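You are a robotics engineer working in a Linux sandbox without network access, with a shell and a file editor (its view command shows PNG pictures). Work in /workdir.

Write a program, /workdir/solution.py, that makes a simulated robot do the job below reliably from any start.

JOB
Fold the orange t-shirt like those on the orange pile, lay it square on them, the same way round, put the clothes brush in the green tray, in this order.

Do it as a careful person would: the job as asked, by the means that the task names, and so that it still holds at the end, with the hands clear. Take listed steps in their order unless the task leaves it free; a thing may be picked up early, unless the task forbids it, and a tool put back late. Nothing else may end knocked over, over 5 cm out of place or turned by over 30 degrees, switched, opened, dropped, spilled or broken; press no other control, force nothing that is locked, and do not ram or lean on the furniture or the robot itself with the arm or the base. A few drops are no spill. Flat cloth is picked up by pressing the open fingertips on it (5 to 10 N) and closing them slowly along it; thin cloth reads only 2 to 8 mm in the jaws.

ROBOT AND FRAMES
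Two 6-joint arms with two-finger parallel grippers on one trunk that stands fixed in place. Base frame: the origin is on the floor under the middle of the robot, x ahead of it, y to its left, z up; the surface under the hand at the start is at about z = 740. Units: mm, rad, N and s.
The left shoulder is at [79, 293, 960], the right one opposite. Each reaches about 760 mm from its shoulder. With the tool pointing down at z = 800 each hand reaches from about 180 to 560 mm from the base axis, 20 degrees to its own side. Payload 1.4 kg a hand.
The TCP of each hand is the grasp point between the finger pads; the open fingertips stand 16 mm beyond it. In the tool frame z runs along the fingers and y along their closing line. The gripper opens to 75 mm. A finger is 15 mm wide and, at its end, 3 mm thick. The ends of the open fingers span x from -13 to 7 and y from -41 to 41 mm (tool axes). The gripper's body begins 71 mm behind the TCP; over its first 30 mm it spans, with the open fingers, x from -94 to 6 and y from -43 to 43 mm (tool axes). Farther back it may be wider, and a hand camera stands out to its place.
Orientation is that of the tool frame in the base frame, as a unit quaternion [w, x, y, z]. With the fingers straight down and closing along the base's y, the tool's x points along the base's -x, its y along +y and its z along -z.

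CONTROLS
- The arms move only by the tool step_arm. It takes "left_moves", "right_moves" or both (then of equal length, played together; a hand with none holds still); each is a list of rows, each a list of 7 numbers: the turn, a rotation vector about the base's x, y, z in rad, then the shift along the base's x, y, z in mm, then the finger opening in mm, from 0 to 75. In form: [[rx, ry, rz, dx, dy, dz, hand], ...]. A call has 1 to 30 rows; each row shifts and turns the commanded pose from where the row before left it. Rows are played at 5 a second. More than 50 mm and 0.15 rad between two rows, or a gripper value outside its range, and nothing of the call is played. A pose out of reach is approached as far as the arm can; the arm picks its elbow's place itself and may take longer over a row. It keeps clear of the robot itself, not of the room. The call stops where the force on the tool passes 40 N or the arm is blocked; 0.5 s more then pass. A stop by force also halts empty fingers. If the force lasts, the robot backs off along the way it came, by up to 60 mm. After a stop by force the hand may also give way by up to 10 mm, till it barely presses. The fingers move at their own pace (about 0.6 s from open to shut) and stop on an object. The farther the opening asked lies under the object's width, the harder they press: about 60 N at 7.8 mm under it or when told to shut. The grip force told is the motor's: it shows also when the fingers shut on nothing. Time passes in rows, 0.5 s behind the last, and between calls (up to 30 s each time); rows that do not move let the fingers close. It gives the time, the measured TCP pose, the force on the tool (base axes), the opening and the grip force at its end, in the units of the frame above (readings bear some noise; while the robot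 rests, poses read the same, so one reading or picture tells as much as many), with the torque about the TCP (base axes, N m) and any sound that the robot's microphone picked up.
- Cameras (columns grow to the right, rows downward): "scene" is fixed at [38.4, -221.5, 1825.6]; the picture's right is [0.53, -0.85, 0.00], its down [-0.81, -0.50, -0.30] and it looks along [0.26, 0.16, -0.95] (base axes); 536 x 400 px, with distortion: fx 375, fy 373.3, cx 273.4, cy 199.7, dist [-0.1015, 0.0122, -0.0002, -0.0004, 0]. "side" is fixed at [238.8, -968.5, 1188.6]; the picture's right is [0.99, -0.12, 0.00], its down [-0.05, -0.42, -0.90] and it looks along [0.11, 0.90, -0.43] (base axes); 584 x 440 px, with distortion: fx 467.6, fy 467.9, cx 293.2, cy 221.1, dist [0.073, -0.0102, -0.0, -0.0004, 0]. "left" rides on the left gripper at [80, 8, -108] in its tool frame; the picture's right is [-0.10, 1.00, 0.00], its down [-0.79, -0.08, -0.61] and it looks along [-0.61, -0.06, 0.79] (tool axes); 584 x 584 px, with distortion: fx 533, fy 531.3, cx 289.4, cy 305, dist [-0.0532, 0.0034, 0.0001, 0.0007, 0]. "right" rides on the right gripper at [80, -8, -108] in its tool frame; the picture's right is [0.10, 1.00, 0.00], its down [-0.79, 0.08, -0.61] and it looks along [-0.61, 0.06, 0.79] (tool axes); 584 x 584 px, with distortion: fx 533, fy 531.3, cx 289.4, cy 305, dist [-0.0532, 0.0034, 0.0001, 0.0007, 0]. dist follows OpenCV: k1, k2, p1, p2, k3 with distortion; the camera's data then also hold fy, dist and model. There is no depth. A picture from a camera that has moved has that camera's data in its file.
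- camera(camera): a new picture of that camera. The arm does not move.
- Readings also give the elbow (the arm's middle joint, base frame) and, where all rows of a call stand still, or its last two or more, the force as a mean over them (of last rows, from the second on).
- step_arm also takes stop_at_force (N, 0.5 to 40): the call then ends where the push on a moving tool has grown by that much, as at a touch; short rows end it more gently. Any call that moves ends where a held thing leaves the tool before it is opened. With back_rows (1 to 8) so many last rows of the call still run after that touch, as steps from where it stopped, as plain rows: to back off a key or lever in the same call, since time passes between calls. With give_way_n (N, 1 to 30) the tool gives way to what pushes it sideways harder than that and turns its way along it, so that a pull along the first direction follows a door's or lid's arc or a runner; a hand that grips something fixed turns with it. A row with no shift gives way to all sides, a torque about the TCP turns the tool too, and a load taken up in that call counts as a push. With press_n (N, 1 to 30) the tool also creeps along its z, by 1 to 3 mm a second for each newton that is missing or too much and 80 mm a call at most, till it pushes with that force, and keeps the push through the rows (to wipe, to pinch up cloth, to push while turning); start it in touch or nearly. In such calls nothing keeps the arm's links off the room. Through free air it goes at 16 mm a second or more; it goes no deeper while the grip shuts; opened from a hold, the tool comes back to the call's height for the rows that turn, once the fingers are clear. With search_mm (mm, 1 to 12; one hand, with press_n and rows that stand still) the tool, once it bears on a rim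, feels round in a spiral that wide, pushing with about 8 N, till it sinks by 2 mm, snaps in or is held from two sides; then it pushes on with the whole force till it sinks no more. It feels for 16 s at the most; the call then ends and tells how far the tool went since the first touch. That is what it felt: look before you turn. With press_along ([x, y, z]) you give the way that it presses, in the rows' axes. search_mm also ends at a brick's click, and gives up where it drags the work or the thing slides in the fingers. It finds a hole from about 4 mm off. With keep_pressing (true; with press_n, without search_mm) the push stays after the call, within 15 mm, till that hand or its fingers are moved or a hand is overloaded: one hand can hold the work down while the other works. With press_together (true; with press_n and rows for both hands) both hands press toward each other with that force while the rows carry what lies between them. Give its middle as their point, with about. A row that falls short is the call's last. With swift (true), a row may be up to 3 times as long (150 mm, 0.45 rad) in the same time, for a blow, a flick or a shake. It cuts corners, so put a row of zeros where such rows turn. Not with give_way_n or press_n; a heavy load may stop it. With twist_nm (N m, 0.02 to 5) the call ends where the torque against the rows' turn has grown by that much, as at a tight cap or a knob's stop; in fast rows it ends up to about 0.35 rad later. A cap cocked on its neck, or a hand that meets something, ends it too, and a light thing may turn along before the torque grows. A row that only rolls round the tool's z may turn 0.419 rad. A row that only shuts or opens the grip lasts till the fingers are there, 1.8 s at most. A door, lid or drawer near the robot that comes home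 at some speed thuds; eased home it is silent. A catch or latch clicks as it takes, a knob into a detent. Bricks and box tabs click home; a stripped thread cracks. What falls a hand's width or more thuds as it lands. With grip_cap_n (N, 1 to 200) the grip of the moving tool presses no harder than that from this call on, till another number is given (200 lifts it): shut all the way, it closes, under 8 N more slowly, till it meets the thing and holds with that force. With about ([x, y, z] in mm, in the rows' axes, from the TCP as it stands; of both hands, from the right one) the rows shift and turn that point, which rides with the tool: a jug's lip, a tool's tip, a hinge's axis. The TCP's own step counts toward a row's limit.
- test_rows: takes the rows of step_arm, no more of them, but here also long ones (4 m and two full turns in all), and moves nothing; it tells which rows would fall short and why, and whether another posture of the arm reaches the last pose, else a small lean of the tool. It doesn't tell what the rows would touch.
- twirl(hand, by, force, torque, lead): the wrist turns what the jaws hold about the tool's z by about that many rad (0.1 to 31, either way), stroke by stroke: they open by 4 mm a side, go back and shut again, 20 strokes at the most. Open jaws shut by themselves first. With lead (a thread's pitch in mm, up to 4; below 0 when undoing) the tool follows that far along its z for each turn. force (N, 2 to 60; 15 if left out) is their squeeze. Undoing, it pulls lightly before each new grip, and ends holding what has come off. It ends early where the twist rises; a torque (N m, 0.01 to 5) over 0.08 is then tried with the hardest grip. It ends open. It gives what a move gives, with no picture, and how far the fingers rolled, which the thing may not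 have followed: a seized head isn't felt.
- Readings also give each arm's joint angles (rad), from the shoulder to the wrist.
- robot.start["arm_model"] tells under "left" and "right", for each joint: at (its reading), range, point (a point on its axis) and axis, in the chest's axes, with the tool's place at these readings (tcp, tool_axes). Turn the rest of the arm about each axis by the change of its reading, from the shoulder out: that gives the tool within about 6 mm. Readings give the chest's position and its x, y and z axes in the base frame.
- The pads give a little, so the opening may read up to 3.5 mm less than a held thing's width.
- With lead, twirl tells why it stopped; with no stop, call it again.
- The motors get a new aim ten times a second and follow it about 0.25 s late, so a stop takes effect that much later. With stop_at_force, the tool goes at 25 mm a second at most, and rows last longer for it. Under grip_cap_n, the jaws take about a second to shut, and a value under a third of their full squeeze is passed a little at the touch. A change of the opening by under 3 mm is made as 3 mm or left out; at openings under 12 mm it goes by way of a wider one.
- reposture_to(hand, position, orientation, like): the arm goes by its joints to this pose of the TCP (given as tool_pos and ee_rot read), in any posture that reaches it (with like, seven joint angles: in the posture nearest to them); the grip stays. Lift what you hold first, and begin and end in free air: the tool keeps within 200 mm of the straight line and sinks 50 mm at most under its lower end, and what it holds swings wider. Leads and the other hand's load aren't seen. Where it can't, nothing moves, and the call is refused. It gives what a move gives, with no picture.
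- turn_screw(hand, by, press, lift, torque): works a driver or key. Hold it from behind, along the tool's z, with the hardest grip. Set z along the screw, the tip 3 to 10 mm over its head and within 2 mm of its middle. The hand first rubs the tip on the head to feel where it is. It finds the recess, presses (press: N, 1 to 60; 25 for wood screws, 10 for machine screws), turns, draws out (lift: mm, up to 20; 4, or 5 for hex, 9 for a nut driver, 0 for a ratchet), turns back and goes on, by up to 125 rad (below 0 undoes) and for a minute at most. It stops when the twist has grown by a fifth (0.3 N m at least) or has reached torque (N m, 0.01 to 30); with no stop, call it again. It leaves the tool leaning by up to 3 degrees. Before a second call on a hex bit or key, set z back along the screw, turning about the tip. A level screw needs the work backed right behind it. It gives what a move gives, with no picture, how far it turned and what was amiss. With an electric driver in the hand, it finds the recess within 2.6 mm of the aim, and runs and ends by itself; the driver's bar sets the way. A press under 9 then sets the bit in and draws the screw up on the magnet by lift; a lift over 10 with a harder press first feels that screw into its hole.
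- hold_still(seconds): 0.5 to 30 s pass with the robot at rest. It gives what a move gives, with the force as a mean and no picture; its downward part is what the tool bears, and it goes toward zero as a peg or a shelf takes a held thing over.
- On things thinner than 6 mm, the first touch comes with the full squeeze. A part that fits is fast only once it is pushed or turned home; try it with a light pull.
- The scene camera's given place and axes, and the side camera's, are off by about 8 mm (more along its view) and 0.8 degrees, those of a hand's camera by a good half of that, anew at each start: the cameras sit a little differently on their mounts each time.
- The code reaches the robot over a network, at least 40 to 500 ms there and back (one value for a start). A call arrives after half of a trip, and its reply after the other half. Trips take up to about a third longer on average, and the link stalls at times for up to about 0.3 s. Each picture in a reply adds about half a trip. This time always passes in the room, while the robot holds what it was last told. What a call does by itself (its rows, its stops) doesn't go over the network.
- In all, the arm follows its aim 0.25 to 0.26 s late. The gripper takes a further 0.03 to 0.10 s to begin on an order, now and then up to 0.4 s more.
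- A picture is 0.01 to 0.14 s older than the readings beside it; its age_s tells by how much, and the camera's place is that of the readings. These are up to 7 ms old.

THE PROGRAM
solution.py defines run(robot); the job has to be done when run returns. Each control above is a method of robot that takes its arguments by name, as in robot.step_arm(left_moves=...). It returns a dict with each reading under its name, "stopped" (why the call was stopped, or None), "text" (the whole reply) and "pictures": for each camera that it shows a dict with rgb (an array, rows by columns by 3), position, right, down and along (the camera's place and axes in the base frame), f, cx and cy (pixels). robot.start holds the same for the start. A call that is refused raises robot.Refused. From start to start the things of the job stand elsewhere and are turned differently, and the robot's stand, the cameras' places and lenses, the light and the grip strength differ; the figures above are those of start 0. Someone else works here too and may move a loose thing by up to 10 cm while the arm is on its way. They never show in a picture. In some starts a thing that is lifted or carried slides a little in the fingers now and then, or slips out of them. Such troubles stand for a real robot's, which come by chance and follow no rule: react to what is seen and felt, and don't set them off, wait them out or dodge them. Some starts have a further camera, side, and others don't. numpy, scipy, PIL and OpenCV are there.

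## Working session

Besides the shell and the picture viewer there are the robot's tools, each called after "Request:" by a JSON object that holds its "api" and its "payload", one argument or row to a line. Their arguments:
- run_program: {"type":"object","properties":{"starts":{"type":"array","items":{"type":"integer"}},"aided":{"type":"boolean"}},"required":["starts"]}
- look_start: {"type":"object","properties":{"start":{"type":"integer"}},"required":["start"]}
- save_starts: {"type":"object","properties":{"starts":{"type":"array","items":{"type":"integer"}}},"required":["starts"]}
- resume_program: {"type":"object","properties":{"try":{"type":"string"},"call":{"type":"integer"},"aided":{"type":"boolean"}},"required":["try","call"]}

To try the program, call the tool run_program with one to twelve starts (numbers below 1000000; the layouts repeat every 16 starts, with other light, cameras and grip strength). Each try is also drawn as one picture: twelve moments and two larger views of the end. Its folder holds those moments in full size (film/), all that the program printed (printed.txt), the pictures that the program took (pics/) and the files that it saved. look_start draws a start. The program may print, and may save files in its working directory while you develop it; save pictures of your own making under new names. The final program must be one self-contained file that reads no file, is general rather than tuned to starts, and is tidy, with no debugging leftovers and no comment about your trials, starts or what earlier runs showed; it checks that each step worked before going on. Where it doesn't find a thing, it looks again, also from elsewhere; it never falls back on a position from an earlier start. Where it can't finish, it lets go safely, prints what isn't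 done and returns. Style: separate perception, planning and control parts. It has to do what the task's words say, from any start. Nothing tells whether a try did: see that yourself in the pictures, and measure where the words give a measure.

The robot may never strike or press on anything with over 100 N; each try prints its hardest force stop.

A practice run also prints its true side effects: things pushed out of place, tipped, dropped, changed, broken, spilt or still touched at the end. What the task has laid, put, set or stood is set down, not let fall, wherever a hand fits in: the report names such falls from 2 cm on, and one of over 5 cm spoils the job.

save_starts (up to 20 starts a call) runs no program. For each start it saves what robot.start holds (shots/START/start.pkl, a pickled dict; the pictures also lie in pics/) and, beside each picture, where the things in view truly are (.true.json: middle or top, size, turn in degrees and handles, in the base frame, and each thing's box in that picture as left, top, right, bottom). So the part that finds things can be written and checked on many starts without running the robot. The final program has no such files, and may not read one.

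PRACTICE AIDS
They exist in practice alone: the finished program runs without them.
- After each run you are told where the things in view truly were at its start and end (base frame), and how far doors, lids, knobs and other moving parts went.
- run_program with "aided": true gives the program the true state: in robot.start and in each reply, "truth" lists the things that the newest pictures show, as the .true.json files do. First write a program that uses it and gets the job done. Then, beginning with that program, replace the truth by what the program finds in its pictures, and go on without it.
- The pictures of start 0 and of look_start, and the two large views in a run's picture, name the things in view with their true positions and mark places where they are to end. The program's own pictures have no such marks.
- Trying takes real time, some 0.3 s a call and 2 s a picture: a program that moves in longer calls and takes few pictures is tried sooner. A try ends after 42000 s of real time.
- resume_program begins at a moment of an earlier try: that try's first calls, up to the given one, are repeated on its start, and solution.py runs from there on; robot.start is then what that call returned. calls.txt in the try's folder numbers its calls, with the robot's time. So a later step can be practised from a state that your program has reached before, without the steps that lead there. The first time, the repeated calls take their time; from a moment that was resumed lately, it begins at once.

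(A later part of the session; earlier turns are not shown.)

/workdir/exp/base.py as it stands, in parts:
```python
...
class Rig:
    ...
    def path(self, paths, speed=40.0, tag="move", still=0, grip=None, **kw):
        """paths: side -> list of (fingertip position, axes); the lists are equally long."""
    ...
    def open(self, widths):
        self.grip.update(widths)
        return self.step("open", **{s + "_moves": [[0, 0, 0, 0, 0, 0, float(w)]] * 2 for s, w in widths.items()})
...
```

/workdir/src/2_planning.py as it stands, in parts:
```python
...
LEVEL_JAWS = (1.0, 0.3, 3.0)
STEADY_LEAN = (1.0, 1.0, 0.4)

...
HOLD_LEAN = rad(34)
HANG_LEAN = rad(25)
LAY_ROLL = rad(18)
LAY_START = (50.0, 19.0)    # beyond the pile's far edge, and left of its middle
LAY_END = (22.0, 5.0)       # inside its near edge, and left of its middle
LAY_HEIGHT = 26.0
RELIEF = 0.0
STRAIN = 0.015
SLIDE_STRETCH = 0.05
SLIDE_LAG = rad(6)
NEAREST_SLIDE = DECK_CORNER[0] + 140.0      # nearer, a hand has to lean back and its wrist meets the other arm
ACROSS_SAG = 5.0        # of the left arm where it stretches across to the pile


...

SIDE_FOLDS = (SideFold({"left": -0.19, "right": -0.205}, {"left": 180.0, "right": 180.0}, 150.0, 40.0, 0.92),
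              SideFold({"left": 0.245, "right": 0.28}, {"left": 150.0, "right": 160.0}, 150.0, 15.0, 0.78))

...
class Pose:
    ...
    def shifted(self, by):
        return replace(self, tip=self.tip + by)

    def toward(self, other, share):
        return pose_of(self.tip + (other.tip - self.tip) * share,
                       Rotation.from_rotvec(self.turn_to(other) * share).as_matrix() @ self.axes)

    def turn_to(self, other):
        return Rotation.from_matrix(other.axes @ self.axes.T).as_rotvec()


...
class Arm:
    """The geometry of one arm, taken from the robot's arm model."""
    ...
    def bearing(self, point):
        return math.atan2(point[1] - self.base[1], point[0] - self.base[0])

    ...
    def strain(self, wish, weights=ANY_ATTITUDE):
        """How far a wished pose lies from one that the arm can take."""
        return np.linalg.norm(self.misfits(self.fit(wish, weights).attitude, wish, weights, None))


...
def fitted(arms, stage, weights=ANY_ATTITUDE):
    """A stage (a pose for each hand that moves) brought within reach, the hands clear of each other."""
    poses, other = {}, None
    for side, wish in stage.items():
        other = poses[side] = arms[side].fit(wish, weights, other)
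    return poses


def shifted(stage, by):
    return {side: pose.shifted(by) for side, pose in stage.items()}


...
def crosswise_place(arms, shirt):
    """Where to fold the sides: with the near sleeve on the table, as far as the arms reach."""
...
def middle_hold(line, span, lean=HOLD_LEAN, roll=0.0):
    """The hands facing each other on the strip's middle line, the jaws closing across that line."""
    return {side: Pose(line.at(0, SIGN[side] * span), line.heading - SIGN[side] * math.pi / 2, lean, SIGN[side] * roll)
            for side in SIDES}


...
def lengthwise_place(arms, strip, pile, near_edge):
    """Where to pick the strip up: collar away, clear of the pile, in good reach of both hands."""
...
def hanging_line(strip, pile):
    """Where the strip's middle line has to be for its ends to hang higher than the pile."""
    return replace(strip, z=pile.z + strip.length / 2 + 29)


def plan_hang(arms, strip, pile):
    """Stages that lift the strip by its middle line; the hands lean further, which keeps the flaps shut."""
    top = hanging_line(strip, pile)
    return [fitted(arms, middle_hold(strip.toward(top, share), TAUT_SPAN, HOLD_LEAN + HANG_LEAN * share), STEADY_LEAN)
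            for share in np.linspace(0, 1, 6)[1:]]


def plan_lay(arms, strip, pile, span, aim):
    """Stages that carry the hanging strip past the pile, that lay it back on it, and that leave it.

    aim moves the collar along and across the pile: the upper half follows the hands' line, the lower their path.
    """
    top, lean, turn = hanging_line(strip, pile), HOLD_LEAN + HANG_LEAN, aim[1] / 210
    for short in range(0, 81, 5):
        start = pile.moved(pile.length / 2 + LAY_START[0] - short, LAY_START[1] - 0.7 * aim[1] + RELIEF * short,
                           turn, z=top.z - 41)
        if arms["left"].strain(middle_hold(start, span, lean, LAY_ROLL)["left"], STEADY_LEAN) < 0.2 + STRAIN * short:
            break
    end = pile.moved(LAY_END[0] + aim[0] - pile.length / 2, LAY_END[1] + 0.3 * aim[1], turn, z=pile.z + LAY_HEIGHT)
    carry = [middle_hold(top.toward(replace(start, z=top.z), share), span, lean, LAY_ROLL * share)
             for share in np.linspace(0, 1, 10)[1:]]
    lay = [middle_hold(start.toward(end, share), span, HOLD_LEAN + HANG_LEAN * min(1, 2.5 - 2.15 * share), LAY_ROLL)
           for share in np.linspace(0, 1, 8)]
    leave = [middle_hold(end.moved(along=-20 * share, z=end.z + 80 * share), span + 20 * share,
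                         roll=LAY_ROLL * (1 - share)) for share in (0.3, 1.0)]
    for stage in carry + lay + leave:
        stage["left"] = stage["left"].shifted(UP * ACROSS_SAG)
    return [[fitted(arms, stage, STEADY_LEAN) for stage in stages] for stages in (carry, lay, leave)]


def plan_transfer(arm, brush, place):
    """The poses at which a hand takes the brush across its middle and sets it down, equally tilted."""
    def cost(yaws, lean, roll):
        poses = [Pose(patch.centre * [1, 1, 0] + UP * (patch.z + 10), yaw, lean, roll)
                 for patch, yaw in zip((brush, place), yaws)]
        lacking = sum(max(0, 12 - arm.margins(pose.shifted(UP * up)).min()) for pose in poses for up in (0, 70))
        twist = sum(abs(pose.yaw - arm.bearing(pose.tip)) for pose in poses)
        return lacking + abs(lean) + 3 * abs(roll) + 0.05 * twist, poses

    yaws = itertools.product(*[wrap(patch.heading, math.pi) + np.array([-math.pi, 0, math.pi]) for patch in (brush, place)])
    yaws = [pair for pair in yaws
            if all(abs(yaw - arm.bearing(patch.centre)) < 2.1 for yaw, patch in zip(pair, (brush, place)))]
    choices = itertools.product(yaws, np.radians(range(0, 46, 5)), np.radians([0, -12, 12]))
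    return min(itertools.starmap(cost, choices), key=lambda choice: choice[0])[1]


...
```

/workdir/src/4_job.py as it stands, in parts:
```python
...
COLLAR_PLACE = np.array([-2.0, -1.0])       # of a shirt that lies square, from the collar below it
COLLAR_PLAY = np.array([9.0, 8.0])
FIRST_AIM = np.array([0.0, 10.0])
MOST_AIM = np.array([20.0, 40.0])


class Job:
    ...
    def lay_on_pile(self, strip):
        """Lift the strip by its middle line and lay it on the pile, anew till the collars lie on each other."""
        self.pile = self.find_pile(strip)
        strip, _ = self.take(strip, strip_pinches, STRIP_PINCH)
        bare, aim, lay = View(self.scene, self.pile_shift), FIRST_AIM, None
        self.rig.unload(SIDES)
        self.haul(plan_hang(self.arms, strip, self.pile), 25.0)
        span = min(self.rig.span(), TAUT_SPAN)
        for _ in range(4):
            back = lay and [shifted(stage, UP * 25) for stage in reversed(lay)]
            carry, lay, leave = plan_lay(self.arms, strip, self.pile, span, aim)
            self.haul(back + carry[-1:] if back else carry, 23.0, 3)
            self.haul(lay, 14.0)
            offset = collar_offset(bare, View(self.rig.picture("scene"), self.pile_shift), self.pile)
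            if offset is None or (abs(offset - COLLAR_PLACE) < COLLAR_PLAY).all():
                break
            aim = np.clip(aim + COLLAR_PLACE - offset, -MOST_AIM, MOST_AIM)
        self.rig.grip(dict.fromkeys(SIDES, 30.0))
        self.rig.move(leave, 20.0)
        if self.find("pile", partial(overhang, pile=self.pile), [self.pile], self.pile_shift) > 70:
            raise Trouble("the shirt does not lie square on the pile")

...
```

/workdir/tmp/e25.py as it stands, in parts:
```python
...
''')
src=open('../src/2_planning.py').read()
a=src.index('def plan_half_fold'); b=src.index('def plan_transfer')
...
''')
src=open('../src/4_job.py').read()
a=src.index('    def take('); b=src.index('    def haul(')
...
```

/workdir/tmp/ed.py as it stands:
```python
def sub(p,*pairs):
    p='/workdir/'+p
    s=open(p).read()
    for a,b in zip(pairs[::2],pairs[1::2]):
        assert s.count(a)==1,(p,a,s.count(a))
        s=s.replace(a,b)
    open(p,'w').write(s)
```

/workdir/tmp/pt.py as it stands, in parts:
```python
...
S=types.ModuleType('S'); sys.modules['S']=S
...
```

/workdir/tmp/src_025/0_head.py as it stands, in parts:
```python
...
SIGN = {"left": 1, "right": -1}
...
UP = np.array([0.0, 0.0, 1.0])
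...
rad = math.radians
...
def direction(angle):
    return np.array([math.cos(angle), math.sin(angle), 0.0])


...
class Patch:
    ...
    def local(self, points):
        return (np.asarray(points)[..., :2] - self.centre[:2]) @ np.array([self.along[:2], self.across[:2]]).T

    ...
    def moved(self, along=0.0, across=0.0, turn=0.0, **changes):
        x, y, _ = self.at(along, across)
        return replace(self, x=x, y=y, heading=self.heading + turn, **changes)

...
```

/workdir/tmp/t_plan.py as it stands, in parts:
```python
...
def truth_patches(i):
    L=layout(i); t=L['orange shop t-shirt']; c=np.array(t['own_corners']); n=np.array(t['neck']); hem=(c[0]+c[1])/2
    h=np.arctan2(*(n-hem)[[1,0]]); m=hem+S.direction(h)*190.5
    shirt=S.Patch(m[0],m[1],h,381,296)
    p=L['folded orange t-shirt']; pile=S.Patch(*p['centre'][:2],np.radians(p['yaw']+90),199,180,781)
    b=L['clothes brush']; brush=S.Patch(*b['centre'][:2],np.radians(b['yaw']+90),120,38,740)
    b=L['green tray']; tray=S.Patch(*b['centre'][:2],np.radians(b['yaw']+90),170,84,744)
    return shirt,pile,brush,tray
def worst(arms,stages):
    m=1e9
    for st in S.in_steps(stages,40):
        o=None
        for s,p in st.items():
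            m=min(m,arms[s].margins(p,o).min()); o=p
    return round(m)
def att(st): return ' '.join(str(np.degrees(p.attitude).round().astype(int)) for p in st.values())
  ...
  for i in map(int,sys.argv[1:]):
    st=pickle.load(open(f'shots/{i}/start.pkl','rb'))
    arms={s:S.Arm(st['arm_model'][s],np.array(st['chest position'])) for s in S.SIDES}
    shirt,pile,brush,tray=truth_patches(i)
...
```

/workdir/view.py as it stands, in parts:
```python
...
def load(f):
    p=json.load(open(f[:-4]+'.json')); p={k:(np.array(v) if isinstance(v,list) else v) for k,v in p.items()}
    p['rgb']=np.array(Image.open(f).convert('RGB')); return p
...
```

View /workdir/tmp/a.png

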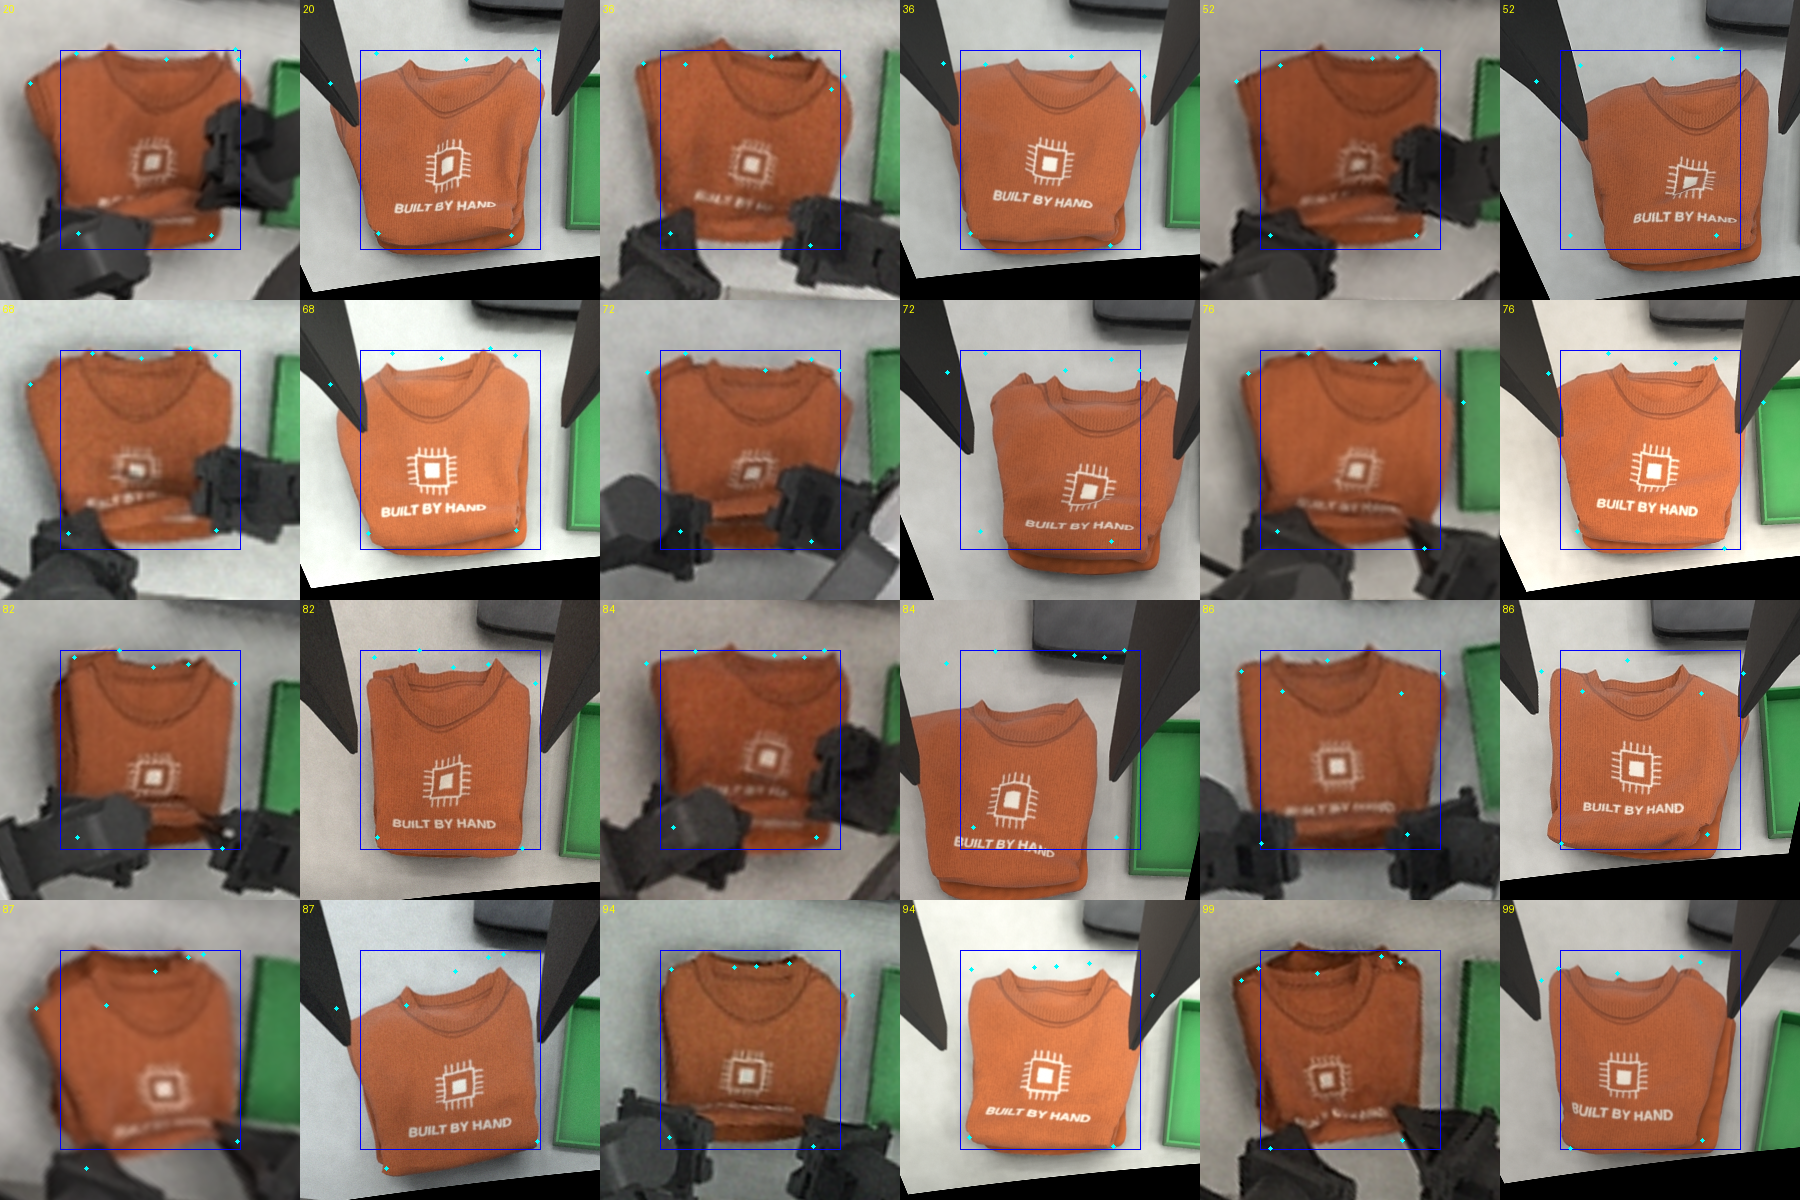

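```bash
cd /workdir/tmp && python3 - <<'E'
from ed import sub
sub('src/2_planning.py',
'STEADY_LEAN = (1.0, 1.0, 0.4)','STEADY_LEAN = (0.4, 1.0, 0.6)',
'HANG_LEAN = rad(25)','HANG_LEAN = rad(38)',
'LAY_START = (50.0, 19.0) ','LAY_START = (50.0, 15.0) ',
'''RELIEF = 0.0
STRAIN = 0.015
''','',
'''ACROSS_SAG = 5.0        # of the left arm where it stretches across to the pile
''','',
'{"left": -0.19, "right": -0.205}','{"left": -0.2, "right": -0.215}',
'{"left": 0.245, "right": 0.28}','{"left": 0.255, "right": 0.29}')
s=open('/workdir/src/2_planning.py').read()
a=s.index('def plan_lay('); b=s.index('def plan_transfer(')
s=s[:a]+'''def stretch_across(arms, pile):
    """From 0 to 1, how far the left arm has to stretch across: it sags, and the collar hangs to the right."""
    return float(np.clip((arms["left"].base[1] - pile.y - 470) / 190, 0, 1))


def first_aim(arms, pile):
    return np.array([0.0, 2 + 34 * stretch_across(arms, pile)])


def plan_lay(arms, strip, pile, span, aim):
    """Stages that carry the hanging strip past the pile, that lay it back on it, and that leave it.

    aim moves the collar along and across the pile: the upper half follows the hands' line, the lower their path.
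    """
    def stage(line, lean, roll, sag=0.0, spread=0.0):
        hold = middle_hold(line, span + spread, HOLD_LEAN + lean, roll)
        return fitted(arms, {**hold, "left": hold["left"].shifted(UP * (5 + sag))}, STEADY_LEAN)

    top, turn, sag = hanging_line(strip, pile), aim[1] / 210, 12 * stretch_across(arms, pile)
    farthest = pile.moved(pile.length / 2 + LAY_START[0], LAY_START[1] - 0.7 * aim[1], turn, z=top.z - 41)
    for short in range(0, 101, 5):
        start = farthest.shifted(-short * direction(arms["left"].bearing(farthest.centre)))
        wish = middle_hold(start, span, HOLD_LEAN + HANG_LEAN, LAY_ROLL)["left"]
        if arms["left"].strain(wish, STEADY_LEAN) < 0.25 + 0.003 * short:
            break
    end = pile.moved(LAY_END[0] + aim[0] - pile.length / 2, LAY_END[1] + 0.3 * aim[1], turn, z=pile.z + LAY_HEIGHT)
    carry = [stage(top.toward(replace(start, z=top.z), share), HANG_LEAN, LAY_ROLL * share, sag * share)
             for share in np.linspace(0, 1, 10)[1:]]
    lay = [stage(start.toward(end, share), HANG_LEAN * min(1, 2.5 - 2.25 * share), LAY_ROLL, sag * (1 - share))
           for share in np.linspace(0, 1, 8)]
    leave = [stage(end.moved(along=-20 * share, z=end.z + 80 * share), 0.0, LAY_ROLL * (1 - share), spread=20 * share)
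             for share in (0.3, 1.0)]
    return carry, lay, leave


'''+s[b:]
open('/workdir/src/2_planning.py','w').write(s)
sub('src/4_job.py',
'''COLLAR_PLAY = np.array([9.0, 8.0])
FIRST_AIM = np.array([0.0, 10.0])
MOST_AIM = np.array([20.0, 40.0])
''','''COLLAR_PLAYS = (11.0, 14.0, 14.0)           # for each lay; every new one loosens the flaps a little
MOST_AIM = np.array([20.0, 50.0])
''',
'self.pile_shift), FIRST_AIM, None','self.pile_shift), first_aim(self.arms, self.pile), None',
'''        for _ in range(4):
            back =''','''        for play in COLLAR_PLAYS:
            back =''',
'< COLLAR_PLAY).all()','< play).all()')
E
cd /workdir; cat > tmp/l5.py <<'E'
from t_plan import *
for i in map(int,sys.argv[1:]):
    st=pickle.load(open(f'shots/{i}/start.pkl','rb'))
    arms={s:S.Arm(st['arm_model'][s],np.array(st['chest position'])) for s in S.SIDES}
    shirt,pile,brush,tray=truth_patches(i); pile=S.replace(pile,z=771,length=186)
    cw=S.crosswise_place(arms,shirt); strip=S.replace(cw.moved(across=-25),width=156)
    lw=S.lengthwise_place(arms,strip,pile,shirt.x-shirt.length/2).moved(turn=-S.SLIDE_LAG)
    aim=S.first_aim(arms,pile); t0=time.time()
    lift=S.plan_hang(arms,lw,pile); carry,lay,leave=S.plan_lay(arms,lw,pile,50,aim)
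    rel=lambda st:' '.join(str((np.degrees(p.attitude-[pile.heading+aim[1]/210-S.SIGN[s]*np.pi/2,0,0])).round().astype(int)) for s,p in st.items())
    jump=max(np.degrees(np.linalg.norm(a[s].turn_to(b[s]))) for seq in (lift+carry+lay+leave,) for a,b in zip(seq,seq[1:]) for s in a)
    print(i,'aim',aim[1].round(),[worst(arms,x) for x in (lift,lift[-1:]+carry,lay,lay[-1:]+leave)],'start',pile.local((lay[0]['left'].tip+lay[0]['right'].tip)/2),'hang',att(lift[-1]),'|',rel(lay[0]),'|',rel(lay[5]),'|',rel(lay[-1]),'jump',round(jump),round(time.time()-t0,1))
E
python3 tmp/l5.py $(seq 0 15)
```

```text
0 aim 30.0 [6, 8, 7, 7] start [143.  -6.] hang [-103   72    2] [64 72  0] | [ 0 72 18] [-38  68 -17] | [ 0 68 18] [-49  62 -16] | [ 0 44 18] [-39  38 -15] jump 14 0.4
1 aim 20.0 [6, 8, 7, 7] start [143.   1.] hang [-94  71   0] [64 72  0] | [ 0 72 18] [-23  70 -18] | [ 0 68 18] [-30  65 -17] | [ 0 44 18] [-18  41 -17] jump 13 0.4
2 aim 19.0 [6, 8, 7, 7] start [143.   2.] hang [-97  71   3] [64 72  0] | [ 0 72 18] [-22  70 -18] | [ 0 68 18] [-29  65 -16] | [ 0 44 18] [-16  41 -16] jump 13 0.4
3 aim 2.0 [8, 8, 8, 51] start [143.  14.] hang [-91  72   3] [74 72  0] | [ 3 72 19] [-11  72 -20] | [ 0 68 18] [ -4  67 -18] | [ 0 44 18] [  0  44 -18] jump 13 0.4
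4 aim 36.0 [8, 8, 7, 7] start [117.  26.] hang [-96  72   0] [84 72  0] | [19 89 25] [-33  70 -24] | [ 0 68 18] [-38  64 -15] | [-3 46 20] [-28  40 -16] jump 19 0.7
5 aim 28.0 [6, 8, 7, 7] start [143.  -5.] hang [-103   72    2] [64 72  0] | [ 0 72 18] [-30  69 -17] | [ 0 68 18] [-39  66 -12] | [ 0 44 18] [-26  40 -16] jump 15 0.4
6 aim 20.0 [8, 8, 7, 8] start [123.  17.] hang [-91  72   3] [74 72  0] | [30 81 29] [-14  71 -16] | [ 0 68 18] [-10  67 -18] | [ 0 44 18] [  0  44 -18] jump 13 0.6
7 aim 3.0 [6, 8, 7, 15] start [143.  13.] hang [-89  71   4] [64 72  0] | [ 0 72 18] [ -8  72 -17] | [ 0 68 18] [-12  66 -17] | [ 0 44 18] [  0  44 -18] jump 13 0.4
8 aim 29.0 [7, 8, 6, 7] start [143.  -5.] hang [-102   72    1] [64 72  0] | [ 0 72 18] [-29  69 -17] | [ 0 68 18] [-38  62 -10] | [ 0 44 18] [-23  38 -11] jump 15 0.4
9 aim 10.0 [8, 8, 7, 8] start [143.   8.] hang [-92  72   3] [74 72  0] | [ 0 72 18] [-12  71 -20] | [ 0 68 18] [-13  67 -17] | [ 0 44 18] [  0  43 -18] jump 13 0.4
10 aim 29.0 [6, 8, 7, 7] start [136.   2.] hang [-100   72    3] [64 72  0] | [21 82 27] [-22  70 -18] | [ 0 68 18] [-27  65 -15] | [ 0 44 18] [-14  42 -17] jump 14 0.6
11 aim 11.0 [5, 8, 7, 8] start [143.   8.] hang [-89  71   2] [64 72  0] | [ 0 72 18] [-11  72 -18] | [ 0 68 18] [-15  66 -16] | [ 0 44 18] [ -1  43 -18] jump 13 0.4
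12 aim 29.0 [6, 8, 8, 7] start [140.  -1.] hang [-99  70   0] [64 72  0] | [17 82 26] [-27  70 -18] | [ 0 68 18] [-32  65 -15] | [ 0 44 18] [-20  41 -17] jump 14 0.6
13 aim 11.0 [6, 8, 7, 8] start [143.   7.] hang [-92  71   4] [64 72  0] | [ 0 72 18] [-12  71 -18] | [ 0 68 18] [-16  66 -15] | [ 0 44 18] [ -2  43 -18] jump 13 0.4
14 aim 10.0 [6, 8, 7, 7] start [143.   8.] hang [-92  71   4] [64 72  0] | [ 0 72 18] [-16  71 -16] | [ 0 68 18] [-24  66 -13] | [-2 44 17] [-10  42 -17] jump 14 0.4
15 aim 36.0 [6, 8, 8, 7] start [137.  -2.] hang [-105   72    0] [64 72  0] | [14 84 25] [-34  69 -17] | [ 0 68 18] [-42  63 -14] | [ 0 44 18] [-31  39 -16] jump 14 0.6
```

```bash
cd /workdir && wc -l src/*.py
```

```text
   88 src/0_head.py
  304 src/1_perception.py
  373 src/2_planning.py
  147 src/3_control.py
  302 src/4_job.py
 1214 total
```

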